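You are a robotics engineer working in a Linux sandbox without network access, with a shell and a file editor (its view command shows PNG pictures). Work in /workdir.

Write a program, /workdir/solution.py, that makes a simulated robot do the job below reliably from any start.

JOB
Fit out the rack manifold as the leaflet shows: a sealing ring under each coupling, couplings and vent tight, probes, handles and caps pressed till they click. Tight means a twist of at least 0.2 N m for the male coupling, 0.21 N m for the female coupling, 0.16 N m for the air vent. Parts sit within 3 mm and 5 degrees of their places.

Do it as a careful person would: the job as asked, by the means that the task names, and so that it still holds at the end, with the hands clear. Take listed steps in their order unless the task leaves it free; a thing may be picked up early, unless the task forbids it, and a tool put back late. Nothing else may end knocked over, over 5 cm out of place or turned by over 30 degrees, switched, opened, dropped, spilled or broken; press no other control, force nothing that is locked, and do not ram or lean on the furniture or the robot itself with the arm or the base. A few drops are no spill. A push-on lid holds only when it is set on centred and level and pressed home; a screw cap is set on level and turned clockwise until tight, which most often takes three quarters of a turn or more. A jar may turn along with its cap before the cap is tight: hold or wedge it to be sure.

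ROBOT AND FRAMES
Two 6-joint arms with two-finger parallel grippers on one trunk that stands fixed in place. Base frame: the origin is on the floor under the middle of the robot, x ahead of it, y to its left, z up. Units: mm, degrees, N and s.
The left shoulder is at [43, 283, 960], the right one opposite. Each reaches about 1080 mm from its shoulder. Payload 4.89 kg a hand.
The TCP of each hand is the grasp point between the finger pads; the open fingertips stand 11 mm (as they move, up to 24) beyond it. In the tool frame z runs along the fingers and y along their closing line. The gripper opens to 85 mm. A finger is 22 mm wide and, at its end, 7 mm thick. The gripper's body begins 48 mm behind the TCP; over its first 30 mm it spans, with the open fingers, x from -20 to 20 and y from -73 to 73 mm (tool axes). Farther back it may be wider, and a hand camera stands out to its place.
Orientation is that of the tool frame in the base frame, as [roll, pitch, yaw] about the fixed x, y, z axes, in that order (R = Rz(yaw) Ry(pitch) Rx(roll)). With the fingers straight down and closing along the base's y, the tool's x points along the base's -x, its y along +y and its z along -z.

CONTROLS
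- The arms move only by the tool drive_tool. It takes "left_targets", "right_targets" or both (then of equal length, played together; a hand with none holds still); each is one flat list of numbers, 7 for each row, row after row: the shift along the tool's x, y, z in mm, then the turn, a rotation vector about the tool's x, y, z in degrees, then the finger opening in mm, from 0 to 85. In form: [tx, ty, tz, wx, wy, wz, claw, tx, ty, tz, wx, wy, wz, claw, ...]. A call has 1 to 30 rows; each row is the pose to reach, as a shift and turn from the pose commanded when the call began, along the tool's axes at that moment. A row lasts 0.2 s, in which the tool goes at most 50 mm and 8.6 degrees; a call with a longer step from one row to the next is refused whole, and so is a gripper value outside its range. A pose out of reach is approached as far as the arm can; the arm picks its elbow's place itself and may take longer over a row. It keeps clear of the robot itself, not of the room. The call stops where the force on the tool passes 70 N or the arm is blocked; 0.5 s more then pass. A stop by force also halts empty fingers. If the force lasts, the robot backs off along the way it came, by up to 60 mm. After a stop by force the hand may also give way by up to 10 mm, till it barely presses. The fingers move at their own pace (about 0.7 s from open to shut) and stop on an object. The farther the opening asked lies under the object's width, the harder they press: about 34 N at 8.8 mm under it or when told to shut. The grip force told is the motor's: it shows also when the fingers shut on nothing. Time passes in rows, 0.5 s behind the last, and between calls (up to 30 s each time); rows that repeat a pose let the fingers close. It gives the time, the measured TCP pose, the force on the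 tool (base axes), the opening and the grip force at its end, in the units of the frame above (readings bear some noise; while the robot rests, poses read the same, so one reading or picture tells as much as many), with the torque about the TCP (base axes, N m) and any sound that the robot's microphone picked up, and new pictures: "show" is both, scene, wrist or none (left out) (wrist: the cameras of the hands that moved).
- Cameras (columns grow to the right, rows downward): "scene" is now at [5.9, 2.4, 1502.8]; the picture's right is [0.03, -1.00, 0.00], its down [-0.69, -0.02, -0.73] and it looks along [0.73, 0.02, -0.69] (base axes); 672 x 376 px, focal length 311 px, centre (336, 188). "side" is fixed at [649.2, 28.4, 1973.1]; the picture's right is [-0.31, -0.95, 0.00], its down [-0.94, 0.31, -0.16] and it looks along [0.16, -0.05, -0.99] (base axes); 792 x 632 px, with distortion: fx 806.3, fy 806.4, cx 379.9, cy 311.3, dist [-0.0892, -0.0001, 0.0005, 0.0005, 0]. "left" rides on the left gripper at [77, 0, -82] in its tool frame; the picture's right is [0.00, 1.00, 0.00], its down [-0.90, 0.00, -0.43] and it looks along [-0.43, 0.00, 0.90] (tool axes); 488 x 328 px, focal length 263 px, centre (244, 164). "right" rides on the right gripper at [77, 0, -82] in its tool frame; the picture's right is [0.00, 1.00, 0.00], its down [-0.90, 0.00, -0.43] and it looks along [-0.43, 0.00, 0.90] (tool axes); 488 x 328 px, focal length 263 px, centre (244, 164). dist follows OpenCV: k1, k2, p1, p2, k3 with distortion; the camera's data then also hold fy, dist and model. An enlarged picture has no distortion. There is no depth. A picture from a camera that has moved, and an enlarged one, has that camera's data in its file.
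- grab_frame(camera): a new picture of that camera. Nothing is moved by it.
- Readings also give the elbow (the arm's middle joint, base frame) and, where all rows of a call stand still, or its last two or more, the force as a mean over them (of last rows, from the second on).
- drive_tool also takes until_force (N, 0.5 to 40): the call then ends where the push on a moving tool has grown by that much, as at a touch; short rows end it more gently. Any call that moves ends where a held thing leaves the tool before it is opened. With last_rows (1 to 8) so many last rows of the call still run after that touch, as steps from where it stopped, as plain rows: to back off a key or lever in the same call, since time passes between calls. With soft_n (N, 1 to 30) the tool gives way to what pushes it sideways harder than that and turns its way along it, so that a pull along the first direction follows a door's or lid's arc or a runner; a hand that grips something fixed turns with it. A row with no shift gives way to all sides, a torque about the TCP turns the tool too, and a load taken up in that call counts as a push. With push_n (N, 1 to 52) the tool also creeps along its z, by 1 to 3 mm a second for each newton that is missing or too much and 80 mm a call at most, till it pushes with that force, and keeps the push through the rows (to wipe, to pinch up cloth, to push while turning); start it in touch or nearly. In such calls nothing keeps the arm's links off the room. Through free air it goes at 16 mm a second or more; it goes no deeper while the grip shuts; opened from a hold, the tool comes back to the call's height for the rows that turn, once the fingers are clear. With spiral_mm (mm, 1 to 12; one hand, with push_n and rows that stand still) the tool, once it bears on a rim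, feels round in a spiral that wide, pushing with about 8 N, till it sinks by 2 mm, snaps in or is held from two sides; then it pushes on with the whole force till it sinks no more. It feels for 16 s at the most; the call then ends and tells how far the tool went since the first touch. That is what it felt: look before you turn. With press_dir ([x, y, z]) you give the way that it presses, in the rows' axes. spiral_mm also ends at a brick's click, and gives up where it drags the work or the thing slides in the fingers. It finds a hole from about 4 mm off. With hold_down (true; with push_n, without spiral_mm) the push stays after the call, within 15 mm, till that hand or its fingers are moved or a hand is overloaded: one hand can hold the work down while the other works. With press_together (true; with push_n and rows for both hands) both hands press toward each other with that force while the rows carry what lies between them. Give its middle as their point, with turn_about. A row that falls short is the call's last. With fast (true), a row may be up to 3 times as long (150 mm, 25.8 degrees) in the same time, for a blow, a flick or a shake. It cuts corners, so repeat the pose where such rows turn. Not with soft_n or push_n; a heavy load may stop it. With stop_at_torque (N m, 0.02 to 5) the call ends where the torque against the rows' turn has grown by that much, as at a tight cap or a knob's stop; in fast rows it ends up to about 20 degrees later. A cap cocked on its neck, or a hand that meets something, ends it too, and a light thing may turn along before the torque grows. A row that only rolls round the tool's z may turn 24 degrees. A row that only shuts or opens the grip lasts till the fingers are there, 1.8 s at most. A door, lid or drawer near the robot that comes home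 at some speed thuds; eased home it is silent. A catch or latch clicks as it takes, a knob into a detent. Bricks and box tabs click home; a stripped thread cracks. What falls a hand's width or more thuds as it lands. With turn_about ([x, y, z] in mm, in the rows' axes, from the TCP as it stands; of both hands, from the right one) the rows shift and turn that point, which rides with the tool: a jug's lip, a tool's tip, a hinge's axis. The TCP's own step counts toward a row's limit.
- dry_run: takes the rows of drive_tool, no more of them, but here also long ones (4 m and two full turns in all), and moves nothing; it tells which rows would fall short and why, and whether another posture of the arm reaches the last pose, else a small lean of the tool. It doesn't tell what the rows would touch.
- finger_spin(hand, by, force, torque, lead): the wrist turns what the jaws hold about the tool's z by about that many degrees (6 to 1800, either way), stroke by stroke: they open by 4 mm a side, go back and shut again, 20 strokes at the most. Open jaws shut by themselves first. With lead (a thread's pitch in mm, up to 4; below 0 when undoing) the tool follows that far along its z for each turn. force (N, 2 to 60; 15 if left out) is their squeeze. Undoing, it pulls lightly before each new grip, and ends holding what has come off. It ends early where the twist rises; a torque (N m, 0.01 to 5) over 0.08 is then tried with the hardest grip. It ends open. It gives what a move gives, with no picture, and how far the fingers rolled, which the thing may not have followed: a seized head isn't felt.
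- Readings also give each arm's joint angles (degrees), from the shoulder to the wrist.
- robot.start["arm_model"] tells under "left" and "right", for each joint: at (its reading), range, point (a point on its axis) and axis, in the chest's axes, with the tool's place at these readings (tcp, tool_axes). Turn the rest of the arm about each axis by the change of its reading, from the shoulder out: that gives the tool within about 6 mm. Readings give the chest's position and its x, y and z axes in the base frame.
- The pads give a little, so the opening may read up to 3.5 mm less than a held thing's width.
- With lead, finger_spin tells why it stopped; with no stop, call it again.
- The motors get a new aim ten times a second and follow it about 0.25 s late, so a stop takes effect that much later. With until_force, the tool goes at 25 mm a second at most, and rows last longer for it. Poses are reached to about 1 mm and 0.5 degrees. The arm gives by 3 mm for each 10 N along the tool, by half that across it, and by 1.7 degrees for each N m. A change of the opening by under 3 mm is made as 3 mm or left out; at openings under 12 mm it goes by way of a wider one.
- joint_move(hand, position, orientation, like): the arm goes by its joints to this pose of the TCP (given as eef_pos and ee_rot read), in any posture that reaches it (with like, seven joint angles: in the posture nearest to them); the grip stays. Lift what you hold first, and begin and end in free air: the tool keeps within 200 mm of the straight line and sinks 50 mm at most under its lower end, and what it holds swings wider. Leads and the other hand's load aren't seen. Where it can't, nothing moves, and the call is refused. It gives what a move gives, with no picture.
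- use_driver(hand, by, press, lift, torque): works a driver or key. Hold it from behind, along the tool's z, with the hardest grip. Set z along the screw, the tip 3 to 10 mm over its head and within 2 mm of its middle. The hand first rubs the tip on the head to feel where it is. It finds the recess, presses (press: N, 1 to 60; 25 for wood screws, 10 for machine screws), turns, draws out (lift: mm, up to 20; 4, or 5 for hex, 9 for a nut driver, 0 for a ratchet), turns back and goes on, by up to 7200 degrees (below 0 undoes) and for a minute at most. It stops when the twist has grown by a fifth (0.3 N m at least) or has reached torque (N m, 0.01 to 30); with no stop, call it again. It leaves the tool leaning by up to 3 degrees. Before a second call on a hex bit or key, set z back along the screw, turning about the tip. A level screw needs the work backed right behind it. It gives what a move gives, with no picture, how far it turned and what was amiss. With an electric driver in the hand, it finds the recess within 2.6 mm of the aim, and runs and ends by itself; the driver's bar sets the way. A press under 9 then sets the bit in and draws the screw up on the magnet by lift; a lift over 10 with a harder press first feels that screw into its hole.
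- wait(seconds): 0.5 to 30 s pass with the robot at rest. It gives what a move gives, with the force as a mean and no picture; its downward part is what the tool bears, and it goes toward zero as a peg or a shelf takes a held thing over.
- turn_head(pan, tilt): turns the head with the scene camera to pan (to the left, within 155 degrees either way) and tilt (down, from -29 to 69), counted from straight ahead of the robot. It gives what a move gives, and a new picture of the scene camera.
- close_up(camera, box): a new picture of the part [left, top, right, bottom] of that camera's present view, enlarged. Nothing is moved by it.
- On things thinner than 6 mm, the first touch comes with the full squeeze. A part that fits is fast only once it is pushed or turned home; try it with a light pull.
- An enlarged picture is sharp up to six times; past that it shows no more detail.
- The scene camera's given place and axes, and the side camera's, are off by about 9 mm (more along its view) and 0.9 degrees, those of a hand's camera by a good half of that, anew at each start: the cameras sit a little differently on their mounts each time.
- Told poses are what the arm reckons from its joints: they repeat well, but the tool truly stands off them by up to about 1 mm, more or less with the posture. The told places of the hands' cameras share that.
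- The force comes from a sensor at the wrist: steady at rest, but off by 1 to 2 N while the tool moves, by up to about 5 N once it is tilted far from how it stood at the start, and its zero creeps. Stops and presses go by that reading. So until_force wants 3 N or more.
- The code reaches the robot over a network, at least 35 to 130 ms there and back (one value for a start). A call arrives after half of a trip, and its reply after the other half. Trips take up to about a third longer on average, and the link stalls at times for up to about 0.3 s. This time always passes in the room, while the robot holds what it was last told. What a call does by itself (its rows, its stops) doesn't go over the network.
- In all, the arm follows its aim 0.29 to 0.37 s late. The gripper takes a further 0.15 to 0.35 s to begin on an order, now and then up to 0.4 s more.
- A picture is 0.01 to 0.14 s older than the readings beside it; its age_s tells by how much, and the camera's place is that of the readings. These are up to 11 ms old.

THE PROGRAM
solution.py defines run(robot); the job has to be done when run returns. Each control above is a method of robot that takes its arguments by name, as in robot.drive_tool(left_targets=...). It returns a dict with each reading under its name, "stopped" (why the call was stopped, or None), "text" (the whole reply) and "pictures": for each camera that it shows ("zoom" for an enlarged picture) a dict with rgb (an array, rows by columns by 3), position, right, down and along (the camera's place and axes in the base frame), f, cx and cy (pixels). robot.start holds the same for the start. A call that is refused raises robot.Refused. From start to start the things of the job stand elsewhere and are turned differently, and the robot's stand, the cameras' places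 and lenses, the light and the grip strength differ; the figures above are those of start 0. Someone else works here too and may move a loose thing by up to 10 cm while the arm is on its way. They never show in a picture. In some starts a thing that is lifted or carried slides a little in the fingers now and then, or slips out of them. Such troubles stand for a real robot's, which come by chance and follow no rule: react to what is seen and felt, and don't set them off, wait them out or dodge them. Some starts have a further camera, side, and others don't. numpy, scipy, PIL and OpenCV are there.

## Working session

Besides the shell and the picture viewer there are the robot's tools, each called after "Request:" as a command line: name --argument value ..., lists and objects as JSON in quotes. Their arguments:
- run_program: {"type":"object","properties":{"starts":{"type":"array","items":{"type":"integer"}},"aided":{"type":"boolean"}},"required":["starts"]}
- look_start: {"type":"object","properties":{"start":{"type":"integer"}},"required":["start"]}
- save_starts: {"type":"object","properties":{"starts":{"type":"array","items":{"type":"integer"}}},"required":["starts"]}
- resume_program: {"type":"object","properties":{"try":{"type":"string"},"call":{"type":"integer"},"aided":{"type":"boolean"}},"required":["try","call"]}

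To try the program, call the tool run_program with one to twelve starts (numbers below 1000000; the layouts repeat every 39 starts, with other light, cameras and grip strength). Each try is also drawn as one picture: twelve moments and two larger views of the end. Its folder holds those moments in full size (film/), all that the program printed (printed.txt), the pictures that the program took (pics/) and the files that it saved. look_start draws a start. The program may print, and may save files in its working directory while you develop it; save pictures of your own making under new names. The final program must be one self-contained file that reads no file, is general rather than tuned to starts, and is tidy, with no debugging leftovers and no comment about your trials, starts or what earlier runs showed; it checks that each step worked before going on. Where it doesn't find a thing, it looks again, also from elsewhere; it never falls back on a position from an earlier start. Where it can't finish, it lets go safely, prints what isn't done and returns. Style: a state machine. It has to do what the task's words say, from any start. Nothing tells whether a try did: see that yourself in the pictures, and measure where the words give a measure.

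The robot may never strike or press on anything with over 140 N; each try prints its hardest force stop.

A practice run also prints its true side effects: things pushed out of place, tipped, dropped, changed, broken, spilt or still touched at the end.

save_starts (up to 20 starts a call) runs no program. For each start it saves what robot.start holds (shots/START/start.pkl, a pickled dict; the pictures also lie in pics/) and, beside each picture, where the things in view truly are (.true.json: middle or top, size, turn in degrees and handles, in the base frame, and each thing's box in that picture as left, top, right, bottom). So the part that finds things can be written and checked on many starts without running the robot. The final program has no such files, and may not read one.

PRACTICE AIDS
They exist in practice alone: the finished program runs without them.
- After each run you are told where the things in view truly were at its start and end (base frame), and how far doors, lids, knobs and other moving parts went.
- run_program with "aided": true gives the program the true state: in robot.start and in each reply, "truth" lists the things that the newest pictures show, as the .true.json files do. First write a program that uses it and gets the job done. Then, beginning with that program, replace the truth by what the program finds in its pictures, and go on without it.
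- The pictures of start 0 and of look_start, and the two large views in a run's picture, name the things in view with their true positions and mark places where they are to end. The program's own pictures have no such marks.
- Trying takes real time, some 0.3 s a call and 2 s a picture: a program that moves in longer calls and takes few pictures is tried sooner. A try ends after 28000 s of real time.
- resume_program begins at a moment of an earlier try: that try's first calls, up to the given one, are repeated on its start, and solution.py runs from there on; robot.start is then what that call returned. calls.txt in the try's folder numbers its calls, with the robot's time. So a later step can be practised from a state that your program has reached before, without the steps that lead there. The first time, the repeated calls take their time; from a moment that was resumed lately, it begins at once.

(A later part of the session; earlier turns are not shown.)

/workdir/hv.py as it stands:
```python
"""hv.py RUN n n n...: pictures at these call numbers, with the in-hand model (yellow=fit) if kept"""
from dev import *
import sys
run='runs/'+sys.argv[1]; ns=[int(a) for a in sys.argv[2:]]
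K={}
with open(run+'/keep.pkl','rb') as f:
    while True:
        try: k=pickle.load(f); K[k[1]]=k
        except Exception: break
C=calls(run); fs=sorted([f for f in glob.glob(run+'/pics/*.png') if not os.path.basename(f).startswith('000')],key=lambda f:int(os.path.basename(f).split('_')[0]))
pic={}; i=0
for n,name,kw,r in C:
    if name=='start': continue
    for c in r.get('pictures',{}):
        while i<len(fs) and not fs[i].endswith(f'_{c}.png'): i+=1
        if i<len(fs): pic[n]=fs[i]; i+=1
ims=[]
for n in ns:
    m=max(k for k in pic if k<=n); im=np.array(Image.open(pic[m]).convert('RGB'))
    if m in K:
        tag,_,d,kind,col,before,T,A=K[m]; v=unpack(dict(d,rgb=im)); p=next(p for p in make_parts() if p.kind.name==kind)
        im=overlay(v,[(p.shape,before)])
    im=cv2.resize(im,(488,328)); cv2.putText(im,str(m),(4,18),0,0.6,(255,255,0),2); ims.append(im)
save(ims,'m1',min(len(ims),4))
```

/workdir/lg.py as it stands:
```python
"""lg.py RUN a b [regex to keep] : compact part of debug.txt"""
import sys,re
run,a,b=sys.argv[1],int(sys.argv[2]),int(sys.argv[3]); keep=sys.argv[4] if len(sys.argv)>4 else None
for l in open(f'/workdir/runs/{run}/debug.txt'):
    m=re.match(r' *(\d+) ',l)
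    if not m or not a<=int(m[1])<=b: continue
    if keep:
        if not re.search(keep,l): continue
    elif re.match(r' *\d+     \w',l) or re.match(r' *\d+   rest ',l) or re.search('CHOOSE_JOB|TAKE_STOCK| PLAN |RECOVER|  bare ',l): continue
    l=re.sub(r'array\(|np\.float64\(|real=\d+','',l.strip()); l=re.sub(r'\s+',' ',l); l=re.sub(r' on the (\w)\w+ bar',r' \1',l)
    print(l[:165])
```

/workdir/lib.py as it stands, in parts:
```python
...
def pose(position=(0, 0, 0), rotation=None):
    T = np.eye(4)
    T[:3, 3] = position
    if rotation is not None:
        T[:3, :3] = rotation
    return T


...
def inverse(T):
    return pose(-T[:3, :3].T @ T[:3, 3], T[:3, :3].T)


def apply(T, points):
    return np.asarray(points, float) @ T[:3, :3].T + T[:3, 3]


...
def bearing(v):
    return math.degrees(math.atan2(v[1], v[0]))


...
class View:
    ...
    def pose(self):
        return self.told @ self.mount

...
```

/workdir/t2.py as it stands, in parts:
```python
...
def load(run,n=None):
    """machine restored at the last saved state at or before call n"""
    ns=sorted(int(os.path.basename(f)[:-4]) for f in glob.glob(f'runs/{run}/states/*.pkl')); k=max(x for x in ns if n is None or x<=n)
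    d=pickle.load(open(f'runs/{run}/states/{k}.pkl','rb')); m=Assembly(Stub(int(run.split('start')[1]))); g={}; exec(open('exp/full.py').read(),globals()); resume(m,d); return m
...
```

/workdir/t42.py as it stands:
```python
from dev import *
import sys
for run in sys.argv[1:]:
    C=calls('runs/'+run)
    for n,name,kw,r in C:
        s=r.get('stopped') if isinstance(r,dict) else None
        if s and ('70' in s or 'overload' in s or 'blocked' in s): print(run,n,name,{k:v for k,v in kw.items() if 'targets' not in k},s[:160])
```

Request:
run_program --starts '[123,124,125,138,140,141,143,144,146,154,159,170]'

```text
start 123: the program ran to its end; ended at 2203 s after 1257 calls; force stops 0; side effects: none; picture: runs/045_start123/film.png
truly, at the start (base frame, mm): rack manifold middle [813.0, 44.0, 777.0], turned -22.0 degrees; small sealing ring middle [775.0, 312.0, 761.0], turned -96.0 degrees; large sealing ring middle [781.0, 366.0, 761.0], turned -96.0 degrees; small sealing ring middle [837.0, 305.0, 761.0], turned -96.0 degrees; large sealing ring middle [842.0, 360.0, 761.0], turned -96.0 degrees; male coupling middle [929.0, -142.0, 762.0], turned 125.0 degrees; small dust cap middle [874.0, -127.0, 750.0], turned 10.0 degrees; female coupling middle [824.0, -107.0, 755.0], turned 60.0 degrees; large dust cap middle [590.0, -249.0, 747.0], turned 99.0 degrees; temperature probe middle [783.0, 212.0, 749.0], turned -117.0 degrees; valve handle middle [829.0, 462.0, 747.0], turned 177.0 degrees; male coupling middle [789.0, -293.0, 762.0], turned -51.0 degrees; small dust cap middle [807.0, -359.0, 750.0], turned 84.0 degrees; female coupling middle [981.0, -307.0, 754.0], turned -21.0 degrees; large dust cap middle [700.0, -292.0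, 747.0], turned -100.0 degrees; temperature probe middle [688.0, 314.0, 749.0], turned 71.0 degrees
truly, at the end (base frame, mm): rack manifold middle [711.0, 63.0, 777.0], turned -21.0 degrees; small sealing ring middle [701.0, 112.0, 806.0], turned -157.0 degrees; large sealing ring middle [761.0, 88.0, 806.0], turned -160.0 degrees; small sealing ring middle [669.0, 34.0, 806.0], turned -68.0 degrees; large sealing ring middle [730.0, 10.0, 806.0], turned -69.0 degrees; male coupling middle [669.0, 34.0, 825.0], turned -1.0 degrees; small dust cap middle [669.0, 34.0, 848.0], turned -9.0 degrees; female coupling middle [730.0, 10.0, 827.0], turned 149.0 degrees; large dust cap middle [730.0, 10.0, 855.0], turned 65.0 degrees; temperature probe middle [807.0, 70.0, 822.0], turned 65.0 degrees; valve handle middle [598.0, 62.0, 812.0], turned 158.0 degrees; male coupling middle [700.0, 112.0, 825.0], turned -142.0 degrees; small dust cap middle [700.0, 112.0, 848.0], turned 60.0 degrees; female coupling middle [761.0, 88.0, 827.0], turned -19.0 degrees; large dust cap middle [761.0, 88.0, 855.0], turned -136.0 degrees; temperature probe middle [776.0, -8.0, 822.0], turned -110.0 degrees
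left: [] setbacks 1

start 124: the program ran to its end; ended at 2347 s after 1355 calls; force stops 1, the hardest at 70 N; side effects: none; picture: runs/045_start124/film.png
truly, at the start (base frame, mm): rack manifold middle [790.0, 67.0, 777.0], turned -90.0 degrees; small sealing ring middle [756.0, 300.0, 761.0], turned -84.0 degrees; large sealing ring middle [751.0, 355.0, 761.0], turned -84.0 degrees; small sealing ring middle [818.0, 306.0, 761.0], turned -84.0 degrees; large sealing ring middle [812.0, 361.0, 761.0], turned -84.0 degrees; male coupling middle [672.0, 112.0, 752.0], turned 109.0 degrees; small dust cap middle [915.0, 210.0, 750.0], turned -6.0 degrees; female coupling middle [648.0, -333.0, 754.0], turned 139.0 degrees; large dust cap middle [795.0, -301.0, 757.0], turned 93.0 degrees; temperature probe middle [885.0, 266.0, 749.0], turned -84.0 degrees; valve handle middle [923.0, 391.0, 747.0], turned -78.0 degrees; male coupling middle [762.0, -352.0, 752.0], turned -152.0 degrees; small dust cap middle [652.0, -265.0, 750.0], turned -180.0 degrees; female coupling middle [682.0, -163.0, 754.0], turned -151.0 degrees; large dust cap middle [1040.0, -142.0, 747.0], turned 72.0 degrees; temperature probe middle [680.0, 369.0, 749.0], turned 72.0 degrees
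truly, at the end (base frame, mm): rack manifold middle [790.0, 66.0, 777.0], turned -90.0 degrees; small sealing ring middle [748.0, 94.0, 806.0], turned -127.0 degrees; large sealing ring middle [748.0, 29.0, 806.0], turned -57.0 degrees; small sealing ring middle [832.0, 94.0, 806.0], turned -67.0 degrees; large sealing ring middle [832.0, 29.0, 806.0], turned -158.0 degrees; male coupling middle [748.0, 94.0, 825.0], turned -60.0 degrees; small dust cap middle [748.0, 94.0, 848.0], turned 18.0 degrees; female coupling middle [748.0, 29.0, 827.0], turned 24.0 degrees; large dust cap middle [748.0, 29.0, 855.0], turned 56.0 degrees; temperature probe middle [832.0, -21.0, 821.0], turned 136.0 degrees; valve handle middle [748.0, 171.0, 812.0], turned -90.0 degrees; male coupling middle [832.0, 94.0, 825.0], turned 151.0 degrees; small dust cap middle [832.0, 94.0, 848.0], turned 143.0 degrees; female coupling middle [832.0, 29.0, 827.0], turned 48.0 degrees; large dust cap middle [832.0, 29.0, 855.0], turned 154.0 degrees; temperature probe middle [748.0, -21.0, 822.0], turned -169.0 degrees
left: [] setbacks 1

start 125: the program ran to its end; ended at 2696 s after 1589 calls; force stops 1, the hardest at 70 N; side effects: none; picture: runs/045_start125/film.png
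truly, at the start (base frame, mm): rack manifold middle [811.0, -27.0, 777.0], turned -86.0 degrees; small sealing ring middle [773.0, 199.0, 761.0], turned -92.0 degrees; large sealing ring middle [775.0, 254.0, 761.0], turned -92.0 degrees; small sealing ring middle [835.0, 197.0, 761.0], turned -92.0 degrees; large sealing ring middle [837.0, 252.0, 761.0], turned -92.0 degrees; male coupling middle [853.0, -276.0, 762.0], turned -125.0 degrees; small dust cap middle [849.0, -455.0, 750.0], turned 32.0 degrees; female coupling middle [752.0, -453.0, 754.0], turned 173.0 degrees; large dust cap middle [934.0, -442.0, 747.0], turned 95.0 degrees; temperature probe middle [673.0, 176.0, 749.0], turned 40.0 degrees; valve handle middle [662.0, 97.0, 747.0], turned 97.0 degrees; male coupling middle [681.0, -301.0, 753.0], turned 127.0 degrees; small dust cap middle [815.0, -210.0, 751.0], turned -170.0 degrees; female coupling middle [945.0, -347.0, 754.0], turned -165.0 degrees; large dust cap middle [582.0, -320.0, 747.0], turned 144.0 degrees; temperature probe middle [762.0, 317.0, 759.0], turned 167.0 degrees
truly, at the end (base frame, mm): rack manifold middle [811.0, -29.0, 777.0], turned -86.0 degrees; small sealing ring middle [767.0, -4.0, 806.0], turned -71.0 degrees; large sealing ring middle [771.0, -68.0, 806.0], turned -48.0 degrees; small sealing ring middle [851.0, 2.0, 806.0], turned -71.0 degrees; large sealing ring middle [855.0, -62.0, 806.0], turned -174.0 degrees; male coupling middle [767.0, -3.0, 825.0], turned 73.0 degrees; small dust cap middle [767.0, -3.0, 848.0], turned 87.0 degrees; female coupling middle [771.0, -68.0, 827.0], turned 41.0 degrees; large dust cap middle [771.0, -68.0, 855.0], turned 54.0 degrees; temperature probe middle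 [858.0, -113.0, 822.0], turned 141.0 degrees; valve handle middle [762.0, 73.0, 812.0], turned -86.0 degrees; male coupling middle [851.0, 2.0, 825.0], turned 55.0 degrees; small dust cap middle [851.0, 2.0, 848.0], turned 7.0 degrees; female coupling middle [855.0, -63.0, 827.0], turned -143.0 degrees; large dust cap middle [855.0, -63.0, 855.0], turned 155.0 degrees; temperature probe middle [775.0, -118.0, 822.0], turned -177.0 degrees
left: [] setbacks 4

start 138: the program ran to its end; ended at 2413 s after 1317 calls; force stops 0; side effects: none; picture: runs/045_start138/film.png
truly, at the start (base frame, mm): rack manifold middle [890.0, 117.0, 777.0], turned -90.0 degrees; small sealing ring middle [787.0, 381.0, 761.0], turned -90.0 degrees; large sealing ring middle [787.0, 436.0, 761.0], turned -90.0 degrees; small sealing ring middle [849.0, 381.0, 761.0], turned -90.0 degrees; large sealing ring middle [849.0, 436.0, 761.0], turned -90.0 degrees; male coupling middle [1026.0, -9.0, 752.0], turned -155.0 degrees; small dust cap middle [741.0, 52.0, 750.0], turned 122.0 degrees; female coupling middle [1015.0, -214.0, 759.0], turned 122.0 degrees; large dust cap middle [936.0, -261.0, 757.0], turned -159.0 degrees; temperature probe middle [1038.0, 360.0, 749.0], turned -91.0 degrees; valve handle middle [745.0, 275.0, 747.0], turned 125.0 degrees; male coupling middle [763.0, 117.0, 752.0], turned 93.0 degrees; small dust cap middle [704.0, -22.0, 750.0], turned 46.0 degrees; female coupling middle [864.0, -304.0, 754.0], turned 54.0 degrees; large dust cap middle [1037.0, -98.0, 747.0], turned 19.0 degrees; temperature probe middle [755.0, 199.0, 749.0], turned -53.0 degrees
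truly, at the end (base frame, mm): rack manifold middle [793.0, 77.0, 777.0], turned -89.0 degrees; small sealing ring middle [751.0, 105.0, 806.0], turned -120.0 degrees; large sealing ring middle [752.0, 39.0, 806.0], turned -60.0 degrees; small sealing ring middle [835.0, 106.0, 806.0], turned -149.0 degrees; large sealing ring middle [836.0, 41.0, 806.0], turned -59.0 degrees; male coupling middle [751.0, 104.0, 825.0], turned -156.0 degrees; small dust cap middle [751.0, 104.0, 848.0], turned 118.0 degrees; female coupling middle [752.0, 39.0, 827.0], turned 86.0 degrees; large dust cap middle [752.0, 39.0, 855.0], turned -107.0 degrees; temperature probe middle [837.0, -9.0, 822.0], turned 166.0 degrees; valve handle middle [750.0, 181.0, 812.0], turned 90.0 degrees; male coupling middle [835.0, 106.0, 825.0], turned -28.0 degrees; small dust cap middle [835.0, 106.0, 848.0], turned 77.0 degrees; female coupling middle [836.0, 41.0, 827.0], turned -53.0 degrees; large dust cap middle [836.0, 41.0, 855.0], turned -63.0 degrees; temperature probe middle [753.0, -11.0, 822.0], turned 174.0 degrees
left: [] setbacks 0

start 140: the program ran to its end; ended at 2855 s after 1713 calls; force stops 0; side effects: none; picture: runs/045_start140/film.png
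truly, at the start (base frame, mm): rack manifold middle [840.0, 17.0, 777.0], turned -90.0 degrees; small sealing ring middle [816.0, 257.0, 761.0], turned -86.0 degrees; large sealing ring middle [812.0, 312.0, 761.0], turned -86.0 degrees; small sealing ring middle [878.0, 262.0, 761.0], turned -86.0 degrees; large sealing ring middle [874.0, 317.0, 761.0], turned -86.0 degrees; male coupling middle [985.0, -375.0, 752.0], turned -99.0 degrees; small dust cap middle [580.0, -214.0, 750.0], turned 156.0 degrees; female coupling middle [825.0, -386.0, 764.0], turned -138.0 degrees; large dust cap middle [729.0, -363.0, 753.0], turned -151.0 degrees; temperature probe middle [970.0, 86.0, 749.0], turned 26.0 degrees; valve handle middle [708.0, 240.0, 747.0], turned -141.0 degrees; male coupling middle [727.0, -295.0, 754.0], turned 91.0 degrees; small dust cap middle [714.0, -148.0, 750.0], turned 60.0 degrees; female coupling middle [714.0, -14.0, 754.0], turned 164.0 degrees; large dust cap middle [878.0, -315.0, 757.0], turned -26.0 degrees; temperature probe middle [892.0, 373.0, 759.0], turned -35.0 degrees
truly, at the end (base frame, mm): rack manifold middle [701.0, 32.0, 777.0], turned -90.0 degrees; small sealing ring middle [743.0, 60.0, 806.0], turned -134.0 degrees; large sealing ring middle [743.0, -5.0, 806.0], turned -157.0 degrees; small sealing ring middle [659.0, 59.0, 806.0], turned -67.0 degrees; large sealing ring middle [660.0, -5.0, 806.0], turned -21.0 degrees; male coupling middle [659.0, 59.0, 825.0], turned 5.0 degrees; small dust cap middle [659.0, 59.0, 848.0], turned -133.0 degrees; female coupling middle [660.0, -6.0, 827.0], turned 61.0 degrees; large dust cap middle [660.0, -6.0, 855.0], turned -122.0 degrees; temperature probe middle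 [744.0, -55.0, 822.0], turned -172.0 degrees; valve handle middle [659.0, 136.0, 812.0], turned 92.0 degrees; male coupling middle [743.0, 60.0, 825.0], turned 129.0 degrees; small dust cap middle [743.0, 60.0, 848.0], turned -96.0 degrees; female coupling middle [744.0, -5.0, 827.0], turned -120.0 degrees; large dust cap middle [744.0, -5.0, 855.0], turned -4.0 degrees; temperature probe middle [660.0, -56.0, 821.0], turned -174.0 degrees
left: ['red handle on the return bar'] setbacks 17

start 141: the program ran to its end; ended at 2342 s after 1245 calls; force stops 0; side effects: none; picture: runs/045_start141/film.png
truly, at the start (base frame, mm): rack manifold middle [768.0, -33.0, 777.0], turned 179.0 degrees; small sealing ring middle [738.0, 145.0, 761.0], turned -90.0 degrees; large sealing ring middle [738.0, 200.0, 761.0], turned -90.0 degrees; small sealing ring middle [800.0, 145.0, 761.0], turned -90.0 degrees; large sealing ring middle [800.0, 200.0, 761.0], turned -90.0 degrees; male coupling middle [706.0, -414.0, 752.0], turned 98.0 degrees; small dust cap middle [623.0, -433.0, 750.0], turned 75.0 degrees; female coupling middle [600.0, -265.0, 764.0], turned 18.0 degrees; large dust cap middle [648.0, -204.0, 757.0], turned -112.0 degrees; temperature probe middle [679.0, 196.0, 749.0], turned -162.0 degrees; valve handle middle [664.0, 137.0, 747.0], turned 15.0 degrees; male coupling middle [879.0, -263.0, 752.0], turned -12.0 degrees; small dust cap middle [745.0, -236.0, 760.0], turned -118.0 degrees; female coupling middle [802.0, -360.0, 756.0], turned 18.0 degrees; large dust cap middle [619.0, -364.0, 757.0], turned -99.0 degrees; temperature probe middle [701.0, 341.0, 749.0], turned -91.0 degrees
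truly, at the end (base frame, mm): rack manifold middle [744.0, -18.0, 777.0], turned 180.0 degrees; small sealing ring middle [772.0, 24.0, 806.0], turned -85.0 degrees; large sealing ring middle [707.0, -59.0, 806.0], turned -71.0 degrees; small sealing ring middle [772.0, -59.0, 806.0], turned -109.0 degrees; large sealing ring middle [707.0, 25.0, 806.0], turned -73.0 degrees; male coupling middle [772.0, 24.0, 825.0], turned 132.0 degrees; small dust cap middle [772.0, 24.0, 848.0], turned -169.0 degrees; female coupling middle [707.0, 25.0, 827.0], turned -90.0 degrees; large dust cap middle [707.0, 25.0, 855.0], turned -124.0 degrees; temperature probe middle [657.0, -59.0, 821.0], turned -54.0 degrees; valve handle middle [849.0, 24.0, 812.0], turned -1.0 degrees; male coupling middle [772.0, -60.0, 825.0], turned -79.0 degrees; small dust cap middle [772.0, -60.0, 848.0], turned -134.0 degrees; female coupling middle [707.0, -59.0, 827.0], turned -116.0 degrees; large dust cap middle [707.0, -59.0, 855.0], turned -112.0 degrees; temperature probe middle [657.0, 25.0, 822.0], turned -165.0 degrees
left: [] setbacks 0

start 143: the program ran to its end; ended at 2206 s after 1257 calls; force stops 1, the hardest at 70 N; side effects: none; picture: runs/045_start143/film.png
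truly, at the start (base frame, mm): rack manifold middle [678.0, 74.0, 777.0], turned -35.0 degrees; small sealing ring middle [698.0, 324.0, 761.0], turned -100.0 degrees; large sealing ring middle [708.0, 378.0, 761.0], turned -100.0 degrees; small sealing ring middle [759.0, 313.0, 761.0], turned -100.0 degrees; large sealing ring middle [769.0, 367.0, 761.0], turned -100.0 degrees; male coupling middle [814.0, -322.0, 752.0], turned 92.0 degrees; small dust cap middle [935.0, 36.0, 750.0], turned -54.0 degrees; female coupling middle [695.0, -312.0, 754.0], turned 45.0 degrees; large dust cap middle [906.0, -37.0, 747.0], turned -55.0 degrees; temperature probe middle [914.0, 152.0, 749.0], turned 104.0 degrees; valve handle middle [936.0, 266.0, 747.0], turned 5.0 degrees; male coupling middle [762.0, -124.0, 758.0], turned 94.0 degrees; small dust cap middle [620.0, -123.0, 750.0], turned 130.0 degrees; female coupling middle [851.0, -217.0, 764.0], turned 59.0 degrees; large dust cap middle [973.0, -185.0, 747.0], turned 34.0 degrees; temperature probe middle [823.0, 448.0, 759.0], turned 91.0 degrees
truly, at the end (base frame, mm): rack manifold middle [678.0, 73.0, 777.0], turned -35.0 degrees; small sealing ring middle [679.0, 124.0, 806.0], turned -127.0 degrees; large sealing ring middle [684.0, 17.0, 806.0], turned -69.0 degrees; small sealing ring middle [630.0, 56.0, 806.0], turned -104.0 degrees; large sealing ring middle [732.0, 86.0, 806.0], turned -112.0 degrees; male coupling middle [631.0, 55.0, 825.0], turned 6.0 degrees; small dust cap middle [631.0, 55.0, 848.0], turned 11.0 degrees; female coupling middle [684.0, 18.0, 827.0], turned -18.0 degrees; large dust cap middle [684.0, 18.0, 855.0], turned -9.0 degrees; temperature probe middle [773.0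, 57.0, 822.0], turned 49.0 degrees; valve handle middle [568.0, 100.0, 812.0], turned -35.0 degrees; male coupling middle [679.0, 124.0, 825.0], turned 123.0 degrees; small dust cap middle [679.0, 124.0, 848.0], turned -148.0 degrees; female coupling middle [732.0, 86.0, 827.0], turned -61.0 degrees; large dust cap middle [732.0, 86.0, 855.0], turned 85.0 degrees; temperature probe middle [724.0, -11.0, 821.0], turned 38.0 degrees
left: [] setbacks 0

start 144: the program ran to its end; ended at 2143 s after 1246 calls; force stops 0; side effects: none; picture: runs/045_start144/film.png
truly, at the start (base frame, mm): rack manifold middle [716.0, 15.0, 777.0], turned 146.0 degrees; small sealing ring middle [739.0, 244.0, 761.0], turned -91.0 degrees; large sealing ring middle [740.0, 299.0, 761.0], turned -91.0 degrees; small sealing ring middle [801.0, 243.0, 761.0], turned -91.0 degrees; large sealing ring middle [802.0, 298.0, 761.0], turned -91.0 degrees; male coupling middle [937.0, -319.0, 752.0], turned 119.0 degrees; small dust cap middle [596.0, -215.0, 750.0], turned -81.0 degrees; female coupling middle [925.0, -241.0, 754.0], turned 77.0 degrees; large dust cap middle [602.0, -408.0, 747.0], turned 141.0 degrees; temperature probe middle [866.0, 379.0, 759.0], turned 116.0 degrees; valve handle middle [947.0, 313.0, 747.0], turned 23.0 degrees; male coupling middle [652.0, -198.0, 752.0], turned -121.0 degrees; small dust cap middle [974.0, 68.0, 750.0], turned -48.0 degrees; female coupling middle [721.0, -225.0, 764.0], turned -96.0 degrees; large dust cap middle [843.0, -204.0, 757.0], turned -46.0 degrees; temperature probe middle [675.0, 299.0, 749.0], turned -81.0 degrees
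truly, at the end (base frame, mm): rack manifold middle [716.0, 15.0, 777.0], turned 146.0 degrees; small sealing ring middle [716.0, -36.0, 806.0], turned -149.0 degrees; large sealing ring middle [662.0, 1.0, 806.0], turned -118.0 degrees; small sealing ring middle [763.0, 35.0, 806.0], turned -75.0 degrees; large sealing ring middle [709.0, 71.0, 806.0], turned -149.0 degrees; male coupling middle [763.0, 35.0, 825.0], turned -28.0 degrees; small dust cap middle [763.0, 35.0, 848.0], turned -125.0 degrees; female coupling middle [709.0, 71.0, 827.0], turned 36.0 degrees; large dust cap middle [709.0, 71.0, 855.0], turned 104.0 degrees; temperature probe middle [668.0, 99.0, 822.0], turned 50.0 degrees; valve handle middle [827.0, -8.0, 812.0], turned 146.0 degrees; male coupling middle [716.0, -35.0, 825.0], turned 160.0 degrees; small dust cap middle [716.0, -35.0, 848.0], turned -38.0 degrees; female coupling middle [662.0, 1.0, 827.0], turned 102.0 degrees; large dust cap middle [662.0, 1.0, 855.0], turned -46.0 degrees; temperature probe middle [621.0, 29.0, 822.0], turned 47.0 degrees
left: [] setbacks 0

start 146: the program ran to its end; ended at 2179 s after 1197 calls; force stops 0; side effects: none; picture: runs/045_start146/film.png
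truly, at the start (base frame, mm): rack manifold middle [649.0, 5.0, 777.0], turned 23.0 degrees; small sealing ring middle [722.0, 224.0, 761.0], turned -88.0 degrees; large sealing ring middle [720.0, 279.0, 761.0], turned -88.0 degrees; small sealing ring middle [784.0, 226.0, 761.0], turned -88.0 degrees; large sealing ring middle [782.0, 281.0, 761.0], turned -88.0 degrees; male coupling middle [928.0, -218.0, 752.0], turned 27.0 degrees; small dust cap middle [865.0, 25.0, 750.0], turned 85.0 degrees; female coupling middle [648.0, -347.0, 754.0], turned -36.0 degrees; large dust cap middle [713.0, -372.0, 754.0], turned -165.0 degrees; temperature probe middle [943.0, 253.0, 749.0], turned -135.0 degrees; valve handle middle [700.0, 423.0, 747.0], turned 0.0 degrees; male coupling middle [868.0, -206.0, 762.0], turned 5.0 degrees; small dust cap middle [978.0, -185.0, 750.0], turned -13.0 degrees; female coupling middle [657.0, -229.0, 754.0], turned 146.0 degrees; large dust cap middle [767.0, -361.0, 757.0], turned -169.0 degrees; temperature probe middle [823.0, 350.0, 759.0], turned -114.0 degrees
truly, at the end (base frame, mm): rack manifold middle [648.0, 4.0, 777.0], turned 22.0 degrees; small sealing ring middle [606.0, 32.0, 806.0], turned -106.0 degrees; large sealing ring middle [666.0, 57.0, 806.0], turned -109.0 degrees; small sealing ring middle [638.0, -46.0, 806.0], turned -62.0 degrees; large sealing ring middle [699.0, -21.0, 806.0], turned -61.0 degrees; male coupling middle [639.0, -46.0, 825.0], turned -74.0 degrees; small dust cap middle [639.0, -46.0, 848.0], turned 121.0 degrees; female coupling middle [699.0, -21.0, 827.0], turned -1.0 degrees; large dust cap middle [699.0, -21.0, 855.0], turned -141.0 degrees; temperature probe middle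 [713.0, 76.0, 822.0], turned 93.0 degrees; valve handle middle [567.0, -75.0, 812.0], turned 24.0 degrees; male coupling middle [606.0, 32.0, 825.0], turned 2.0 degrees; small dust cap middle [606.0, 32.0, 848.0], turned 64.0 degrees; female coupling middle [667.0, 57.0, 827.0], turned 97.0 degrees; large dust cap middle [667.0, 57.0, 855.0], turned -74.0 degrees; temperature probe middle [745.0, -2.0, 823.0], turned 43.0 degrees
left: [] setbacks 0

start 154: the program ran to its end; ended at 2508 s after 1423 calls; force stops 0; side effects: none; picture: runs/045_start154/film.png
truly, at the start (base frame, mm): rack manifold middle [840.0, -33.0, 777.0], turned -90.0 degrees; small sealing ring middle [791.0, 192.0, 761.0], turned -95.0 degrees; large sealing ring middle [796.0, 246.0, 761.0], turned -95.0 degrees; small sealing ring middle [853.0, 187.0, 761.0], turned -95.0 degrees; large sealing ring middle [858.0, 242.0, 761.0], turned -95.0 degrees; male coupling middle [712.0, -338.0, 752.0], turned -57.0 degrees; small dust cap middle [1021.0, -307.0, 750.0], turned -13.0 degrees; female coupling middle [702.0, -125.0, 754.0], turned -142.0 degrees; large dust cap middle [707.0, -243.0, 747.0], turned -157.0 degrees; temperature probe middle [965.0, -72.0, 749.0], turned 135.0 degrees; valve handle middle [714.0, 150.0, 747.0], turned 51.0 degrees; male coupling middle [778.0, -215.0, 752.0], turned 47.0 degrees; small dust cap middle [858.0, -400.0, 760.0], turned -100.0 degrees; female coupling middle [983.0, -361.0, 755.0], turned 26.0 degrees; large dust cap middle [841.0, -301.0, 757.0], turned -90.0 degrees; temperature probe middle [795.0, 354.0, 749.0], turned -149.0 degrees
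truly, at the end (base frame, mm): rack manifold middle [801.0, -50.0, 777.0], turned -90.0 degrees; small sealing ring middle [843.0, -22.0, 806.0], turned -155.0 degrees; large sealing ring middle [760.0, -87.0, 806.0], turned -66.0 degrees; small sealing ring middle [759.0, -22.0, 806.0], turned -32.0 degrees; large sealing ring middle [843.0, -86.0, 806.0], turned -108.0 degrees; male coupling middle [759.0, -22.0, 825.0], turned 111.0 degrees; small dust cap middle [759.0, -22.0, 848.0], turned 38.0 degrees; female coupling middle [759.0, -87.0, 827.0], turned -15.0 degrees; large dust cap middle [759.0, -87.0, 855.0], turned -166.0 degrees; temperature probe middle [844.0, -137.0, 821.0], turned 170.0 degrees; valve handle middle [758.0, 55.0, 812.0], turned -89.0 degrees; male coupling middle [843.0, -22.0, 825.0], turned 76.0 degrees; small dust cap middle [843.0, -22.0, 848.0], turned -45.0 degrees; female coupling middle [843.0, -87.0, 827.0], turned 94.0 degrees; large dust cap middle [843.0, -87.0, 855.0], turned -77.0 degrees; temperature probe middle [760.0, -137.0, 822.0], turned 179.0 degrees
left: [] setbacks 2

start 159: the program ran to its end; ended at 2805 s after 1559 calls; force stops 0; side effects: none; picture: runs/045_start159/film.png
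truly, at the start (base frame, mm): rack manifold middle [824.0, 10.0, 777.0], turned 95.0 degrees; small sealing ring middle [721.0, 249.0, 761.0], turned -92.0 degrees; large sealing ring middle [723.0, 304.0, 761.0], turned -92.0 degrees; small sealing ring middle [783.0, 247.0, 761.0], turned -92.0 degrees; large sealing ring middle [785.0, 302.0, 761.0], turned -92.0 degrees; male coupling middle [826.0, -296.0, 762.0], turned 43.0 degrees; small dust cap middle [949.0, -76.0, 750.0], turned 174.0 degrees; female coupling middle [736.0, -402.0, 754.0], turned 114.0 degrees; large dust cap middle [593.0, -100.0, 747.0], turned 36.0 degrees; temperature probe middle [663.0, 154.0, 749.0], turned 113.0 degrees; valve handle middle [897.0, 225.0, 749.0], turned -6.0 degrees; male coupling middle [926.0, -191.0, 752.0], turned 100.0 degrees; small dust cap middle [960.0, -338.0, 750.0], turned 105.0 degrees; female coupling middle [697.0, -71.0, 754.0], turned 179.0 degrees; large dust cap middle [969.0, -280.0, 747.0], turned -86.0 degrees; temperature probe middle [644.0, 196.0, 749.0], turned -109.0 degrees
truly, at the end (base frame, mm): rack manifold middle [808.0, -6.0, 777.0], turned 95.0 degrees; small sealing ring middle [853.0, -30.0, 806.0], turned -151.0 degrees; large sealing ring middle [847.0, 34.0, 806.0], turned -64.0 degrees; small sealing ring middle [769.0, -37.0, 806.0], turned -108.0 degrees; large sealing ring middle [763.0, 28.0, 806.0], turned -92.0 degrees; male coupling middle [853.0, -30.0, 825.0], turned -57.0 degrees; small dust cap middle [853.0, -30.0, 848.0], turned 39.0 degrees; female coupling middle [847.0, 35.0, 827.0], turned 47.0 degrees; large dust cap middle [847.0, 35.0, 855.0], turned 103.0 degrees; temperature probe middle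 [843.0, 84.0, 822.0], turned 166.0 degrees; valve handle middle [859.0, -107.0, 812.0], turned 94.0 degrees; male coupling middle [769.0, -37.0, 825.0], turned -111.0 degrees; small dust cap middle [769.0, -37.0, 848.0], turned -176.0 degrees; female coupling middle [763.0, 27.0, 827.0], turned 109.0 degrees; large dust cap middle [763.0, 27.0, 855.0], turned 119.0 degrees; temperature probe middle [759.0, 77.0, 822.0], turned -143.0 degrees
left: [] setbacks 6

start 170: the program ran to its end; ended at 2563 s after 1434 calls; force stops 0; side effects: none; picture: runs/045_start170/film.png
truly, at the start (base frame, mm): rack manifold middle [791.0, 123.0, 777.0], turned 1.0 degrees; small sealing ring middle [708.0, 290.0, 761.0], turned -82.0 degrees; large sealing ring middle [701.0, 344.0, 761.0], turned -82.0 degrees; small sealing ring middle [769.0, 298.0, 761.0], turned -82.0 degrees; large sealing ring middle [762.0, 353.0, 761.0], turned -82.0 degrees; male coupling middle [710.0, -14.0, 752.0], turned 130.0 degrees; small dust cap middle [812.0, -121.0, 750.0], turned -141.0 degrees; female coupling middle [692.0, -174.0, 754.0], turned 32.0 degrees; large dust cap middle [788.0, -230.0, 757.0], turned 44.0 degrees; temperature probe middle [812.0, 258.0, 749.0], turned 102.0 degrees; valve handle middle [970.0, 352.0, 747.0], turned -80.0 degrees; male coupling middle [908.0, -90.0, 752.0], turned -20.0 degrees; small dust cap middle [1027.0, -17.0, 750.0], turned 65.0 degrees; female coupling middle [1018.0, -224.0, 754.0], turned -7.0 degrees; large dust cap middle [634.0, -302.0, 747.0], turned -11.0 degrees; temperature probe middle [643.0, 444.0, 749.0], turned -98.0 degrees
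truly, at the end (base frame, mm): rack manifold middle [767.0, 131.0, 777.0], turned 1.0 degrees; small sealing ring middle [739.0, 173.0, 806.0], turned -79.0 degrees; large sealing ring middle [804.0, 90.0, 806.0], turned -61.0 degrees; small sealing ring middle [739.0, 89.0, 806.0], turned -67.0 degrees; large sealing ring middle [803.0, 174.0, 806.0], turned -110.0 degrees; male coupling middle [740.0, 89.0, 825.0], turned -2.0 degrees; small dust cap middle [740.0, 89.0, 848.0], turned -101.0 degrees; female coupling middle [805.0, 90.0, 827.0], turned 25.0 degrees; large dust cap middle [805.0, 90.0, 855.0], turned 111.0 degrees; temperature probe middle [855.0, 90.0, 822.0], turned 98.0 degrees; valve handle middle [663.0, 88.0, 812.0], turned 1.0 degrees; male coupling middle [739.0, 173.0, 825.0], turned 150.0 degrees; small dust cap middle [739.0, 173.0, 848.0], turned -23.0 degrees; female coupling middle [804.0, 174.0, 827.0], turned 175.0 degrees; large dust cap middle [804.0, 174.0, 855.0], turned 98.0 degrees; temperature probe middle [854.0, 174.0, 822.0], turned 83.0 degrees
left: [] setbacks 0
```

```bash
cd /workdir; grep -c CRASH runs/045_*/debug.txt | grep -v ":0"; grep SETBACK runs/045_*/debug.txt | sed 's/runs.045_start//; s/.debug.txt//; s/arm was stopped: stopped in row [0-9]* ([a-z]* hand)//; s/ on the \(.\)[a-z]* bar/ \1/g; s/; the comm.*//' | cut -c1-130; python3 t42.py 045_start124 045_start125 045_start143 | cut -c1-60
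```

```text
123: 856 SETBACK FIT red handle r | the left : the held thing left the tool
124: 491 SETBACK MOVE_PART blue male coupling s | the blue male coupling is not where it was
125: 694 SETBACK MOVE_PART blue female coupling s | the right : the held thing left the tool
125: 769 SETBACK FIT blue female coupling s | the right : the held thing left the tool
125: 903 SETBACK MOVE_PART white probe r | the left : the held thing left the tool
125:1088 SETBACK FIT red handle r | the left : the held thing left the tool
140: 400 SETBACK FIT orange large ring r | the fingers did not close on the orange large ring
140: 462 SETBACK FIT orange large ring s | the left : the held thing left the tool
140: 484 SETBACK SHIFT_MANIFOLD orange large ring s | the left : the held thing left the tool
140: 486 SETBACK LOCATE orange large ring s | the manifold has been moved
140: 882 SETBACK FIT brass air vent r | the right : the held thing left the tool
140:1096 SETBACK MOVE_PART red handle r | the left : the held thing left the tool
140:1116 SETBACK PLAN red handle r | there is no way to get at the red handle
140:1122 SETBACK PLAN red handle r | there is no way to get at the red handle
140:1184 SETBACK PLAN red handle r | there is no way to get at the red handle
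140:1190 SETBACK PLAN red handle r | there is no way to get at the red handle
140:1196 SETBACK PLAN red handle r | there is no way to get at the red handle
140:1252 SETBACK PLAN red handle r | there is no way to get at the red handle
140:1258 SETBACK PLAN red handle r | there is no way to get at the red handle
140:1264 SETBACK PLAN red handle r | there is no way to get at the red handle
140:1321 SETBACK PLAN red handle r | there is no way to get at the red handle
140:1327 SETBACK PLAN red handle r | there is no way to get at the red handle
140:1333 SETBACK PLAN red handle r | there is no way to get at the red handle
154: 402 SETBACK FIT green small ring r | the fingers did not close on the green small ring
154: 426 SETBACK FIT green small ring r | the fingers did not close on the green small ring
159: 371 SETBACK FIT orange large ring r | the left : the held thing left the tool
159: 542 SETBACK MOVE_PART blue male coupling s | the blue male coupling is not where it was
159: 783 SETBACK MOVE_PART brass air vent r | the right : the held thing left the tool
159:1142 SETBACK FIT blue handle s | the right : the held thing left the tool
159:1372 SETBACK MOVE_PART red large cap r | the right : the held thing left the tool
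159:1397 SETBACK MOVE_PART red large cap r | the right : the held thing left the tool
045_start124 893 drive_tool {'push_n': 35, 'press_dir': [-0.
045_start125 965 drive_tool {'push_n': 35, 'press_dir': [-0.
045_start143 753 drive_tool {'push_n': 35, 'press_dir': [-0.
```

```bash
cd /workdir && python3 lg.py 045_start140 1082 1117 | cut -c1-200;  python3 lg.py 045_start140 462 490 | cut -c1-170; python3 hv.py 045_start140 1116 1114 1104
```

```text
1084 located red handle ([959.69, 39.55, 746.97]), [ 0.59, -0.81, -0. ]), 0.85)
1084 moves left False None 4.3
1084 MOVE_PART left t=1937 
1086 pre-grasp red handle q 0.91 seen 1.00 moved 0.1 turn 3.7
1092 grip red handle width 49.9 of 50 force 42.0 tilt 20 cost 4.3 patch on pad [-4. 0. -3.] miss [-0.13 0.55 -0.42]
1095 in hand red handle q 0.46 near 0.90 far 0.90 shift 1.0 [0.02 0.31 1.25] axis [-1.54 -0.12 3.83]
1096 heard thud
1096 SETBACK MOVE_PART red handle r | the left arm was stopped: stopped in row 7 (left hand): the held thing left the tool; the commanded pose is now the measured on
1096 SEARCH left t=1955 
1110 identify [1014.58 -94.2 745.47] [('red small cap', 0.37), 0.6)), ('red large cap', 0.35), 0.72)), ('red handle', 0.84), 1.0))]
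1110 LOCATE right red handle r t=1976 
1116 located red handle ([1013.03, -92.37, 749.29]), [-0.74, 0.2 , -0.64]), 0.8)
1116 moves right False None None
1116 moves left False None None
1116 moves right True None None
1116 moves left True None None
1116 LOCATE right red handle r t=1981 
462 SETBACK FIT orange large ring s | the left arm was stopped: stopped in row 9 (left hand): the held thing left the tool; the commanded pose is now the measured on
462 SEARCH left t=619 
472 identify [803.47 5.02 745.47] [('orange large ring', 0.89), 0.95))]
472 LOCATE left orange large ring s t=628 
478 located orange large ring ([803.01, 4.09, 740.87]), [ 0., -0., 1.]), 0.88)
478 moves left False None None
478 moves right False None None
478 moves left True None None
478 moves right True None None
478 SHIFT_MANIFOLD left t=633 
478 drag [-140. 20. 0.] tilt 11 left [ 6. -42. 46.91] []
484 SETBACK SHIFT_MANIFOLD orange large ring s | the left arm was stopped: stopped in row 30 (left hand): the held thing left the tool; the commanded pose is now the
484 LOCATE left orange large ring s t=654 
486 SETBACK LOCATE orange large ring s | the manifold has been moved
486 SPOT_MANIFOLD left t=657 
488 scene score 0.59
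```

View /workdir/pics/m1.png

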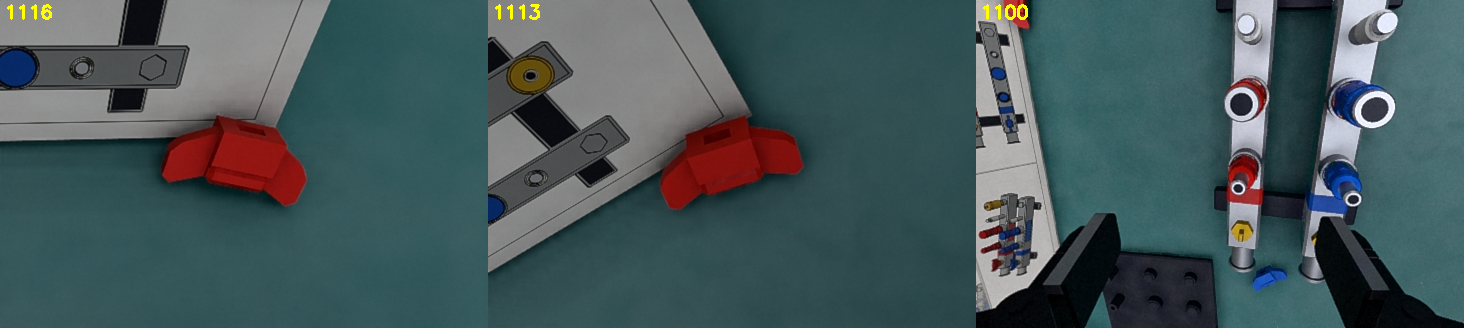

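```bash
cd /workdir && grep -n "def fingertips_on" -A26 src/*.py | cut -d- -f3- | cut -c1-130; grep -n "^LEAFLET" -A4 src/*.py | cut -c1-170; grep -n "def finger_shape" -B2 -A10 src/d_shapes.py | cut -d- -f2- ; grep -n "def skin" -A14 src/d_shapes.py | cut -d- -f2-; grep -n "def level_shifts" -A5 src/*.py | cut -d- -f3-
```

```text
src/j_survey.py:91:def fingertips_on(arm, point):
    """The handiest pose with the closed fingertips on this point, or None."""
    poses = shifted(spins(15) @ fingers_down(finger_tip(0) * EZ), point)
    usable = poses[arm.model.reaches(shifted(poses, 22 * EZ), 3)]
    for T in sorted(usable, key=arm.effort):
        if arm.room([T], 0, arm.world.known(), spacing=7.0, fingers=False) > 6:
            return T
    return None


def touch_down(arm, T, give):
    """Lowers the fingertips from over this pose; returns how much higher than it they touched."""
    arm.settle(shifted(T, give * EZ))
    if not arm.feel(shifted(T, -give * EZ), 4, 1.2):
        return -math.inf
    return arm.pose[2, 3] - T[2, 3]


def touch_level(arm):
    """Takes the table's height from a touch on the manifold; returns the point that was touched."""
    world = arm.world
    for port in [*WELLS.values(), *VALVES.values()]:
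        T = fingertips_on(arm, world.place(port))
        if T is not None:
            arm.travel(shifted(T, 22 * EZ), 0)
            error = touch_down(arm, T, 10)
            arm.rise(30)
src/d_shapes.py:169:LEAFLET = Shape(*(block("print", (15 * k, 15 * k + 60), (-210, 210), (0, 26 * k + 26)) for k in range(10)))
src/d_shapes.py-170-
src/d_shapes.py-171-
src/d_shapes.py-172-def finger_tip(opening):
src/d_shapes.py-173-    """How far the fingertips stand beyond the TCP."""

@functools.lru_cache(None)
178:def finger_shape(opening):
    tip, w = finger_tip(opening), opening / 2
    pieces = []
    for side in ((1, 1), (-1, 1)):
        backing = np.array([(w + 7, tip - 6.5), (w + 13.5, tip - 13), (w + 13.5, tip - 44), (w + 7, tip - 44)])
        pieces += [block("hand", (-11, 11), (side[0] * w, side[0] * (w + 7)), (tip - 37.5, tip)),
                   prism("hand", 0, (-7, 7), backing * side)]
    return Shape(*pieces)


@functools.lru_cache(None)
62:    def skin(self, spacing):
        """Points all over the surface, about this far apart."""
        if spacing not in self.skins:
            found = []
            for piece in self.pieces:
                for a, b, c in piece.corners[ConvexHull(piece.corners).simplices]:
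                    n = math.ceil(2 * max(norm(b - a), norm(c - a), norm(c - b)) / spacing)
                    i, j = np.nonzero(np.add.outer(np.arange(n + 1), np.arange(n + 1)) <= n)
                    found.append(a + np.outer(i / n, b - a) + np.outer(j / n, c - a))
            points = np.vstack(found)
            points = points[np.argsort(-norm(points - self.middle))]
            points = points[np.unique(np.floor(points / spacing), axis=0, return_index=True)[1]]
            self.skins[spacing] = np.vstack([points] + [p.corners for p in self.pieces if len(p.corners) < 30])
        return self.skins[spacing]

src/e_fitting.py:210:def level_shifts(reach, step):
    steps = np.arange(-reach, reach + 0.01, step)
    return np.array([(x, y, 0) for x in steps for y in steps])


def find_upright(shape, T, sights, reach, yaws=(0,)):
```

```bash
cd /workdir && diff -rq src exp/src_044; grep -n -i "leaflet" src/*.py | cut -c1-190; grep -n "def prism" -A8 src/d_shapes.py | cut -d- -f2-; grep -n "def gaps" -A10 src/d_shapes.py | cut -d- -f2-; cat > t47.py <<'E'
from t2 import *
m=load('045_start140',1116); W=m.world
part=next(p for p in W.parts if p.name=='red handle'); L=next(f for f in W.fixtures if f.name=='leaflet')
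print(L.pose[:3,3],bearing(L.pose[:3,0]),part.middle,apply(inverse(L.pose),apply(part.pose,part.shape.corners)).max(0),apply(inverse(L.pose),apply(part.pose,part.shape.corners)).min(0))
E
python3 t47.py; ls runs/045_start140/states | sort -n | tr '\n' ' ' | grep -o "10[0-9][0-9].pkl.*1184.pkl"
```

```text
src/d_shapes.py:169:LEAFLET = Shape(*(block("print", (15 * k, 15 * k + 60), (-210, 210), (0, 26 * k + 26)) for k in range(10)))
src/f_parts.py:148:    """The steps in the leaflet's order; threads get one and a half times the twist that counts as tight."""
src/g_world.py:128:        for thing in [self.manifold] + [fixture for fixture in self.fixtures if fixture.name != "leaflet"]:
src/j_survey.py:223:    """Finds the trays, the cartons and the leaflet."""
src/j_survey.py:239:    world.fixtures += [Thing("leaflet", LEAFLET, T @ pose((-20, 0, 0)))
37:def prism(paint, axis, ends, outline):
    return Piece(paint, [np.insert(np.array(corner, float), axis, end) for corner in outline for end in ends])


class Shape:
    def __init__(self, *pieces):
        self.pieces = pieces
        self.middles = np.array([p.middle for p in pieces], np.float32)
        self.halves = np.array([p.half for p in pieces], np.float32)
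53:    def gaps(self, points):
        """The signed distance of each point from each piece."""
        q = np.abs(np.asarray(points, np.float32)[..., None, :] - self.middles)
        x = np.where(self.rounds, np.hypot(q[..., 0], q[..., 1]), q[..., 0]) - self.halves[:, 0]
        y = np.where(self.rounds, np.float32(-1e3), q[..., 1] - self.halves[:, 1])
        z = q[..., 2] - self.halves[:, 2]
        deepest = np.maximum(np.maximum(x, y), z)
        return np.where(deepest < 0, deepest, np.sqrt(x.clip(0) ** 2 + y.clip(0) ** 2 + z.clip(0) ** 2))

    def skin(self, spacing):
        """Points all over the surface, about this far apart."""
-
88:    def gaps(self, points):
        return self.shape.gaps(apply(inverse(self.pose), points))


def male_coupling(colour):
    return Shape(barrel("steel", 16.4, 0, 11, bevel=0.8), nut(colour, 24, 11, 25), barrel(colour, 22, 25, 37),
                 barrel("steel", 12, 37, 57, bevel=0.8), barrel("black", 7, 57, 57.02))


def female_coupling(colour):
    return Shape(barrel("steel", 20.6, 0, 11, bevel=0.8), nut(colour, 28, 11, 25),
[1032.01  100.7   739.47] -2.0 [1013.03  -92.37  749.29] [   3.7  -167.08   23.04] [ -28.38 -218.28   -0.49]
1010.pkl 1034.pkl 1078.pkl 1096.pkl 1110.pkl 1116.pkl 1122.pkl 1136.pkl 1176.pkl 1184.pkl
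```

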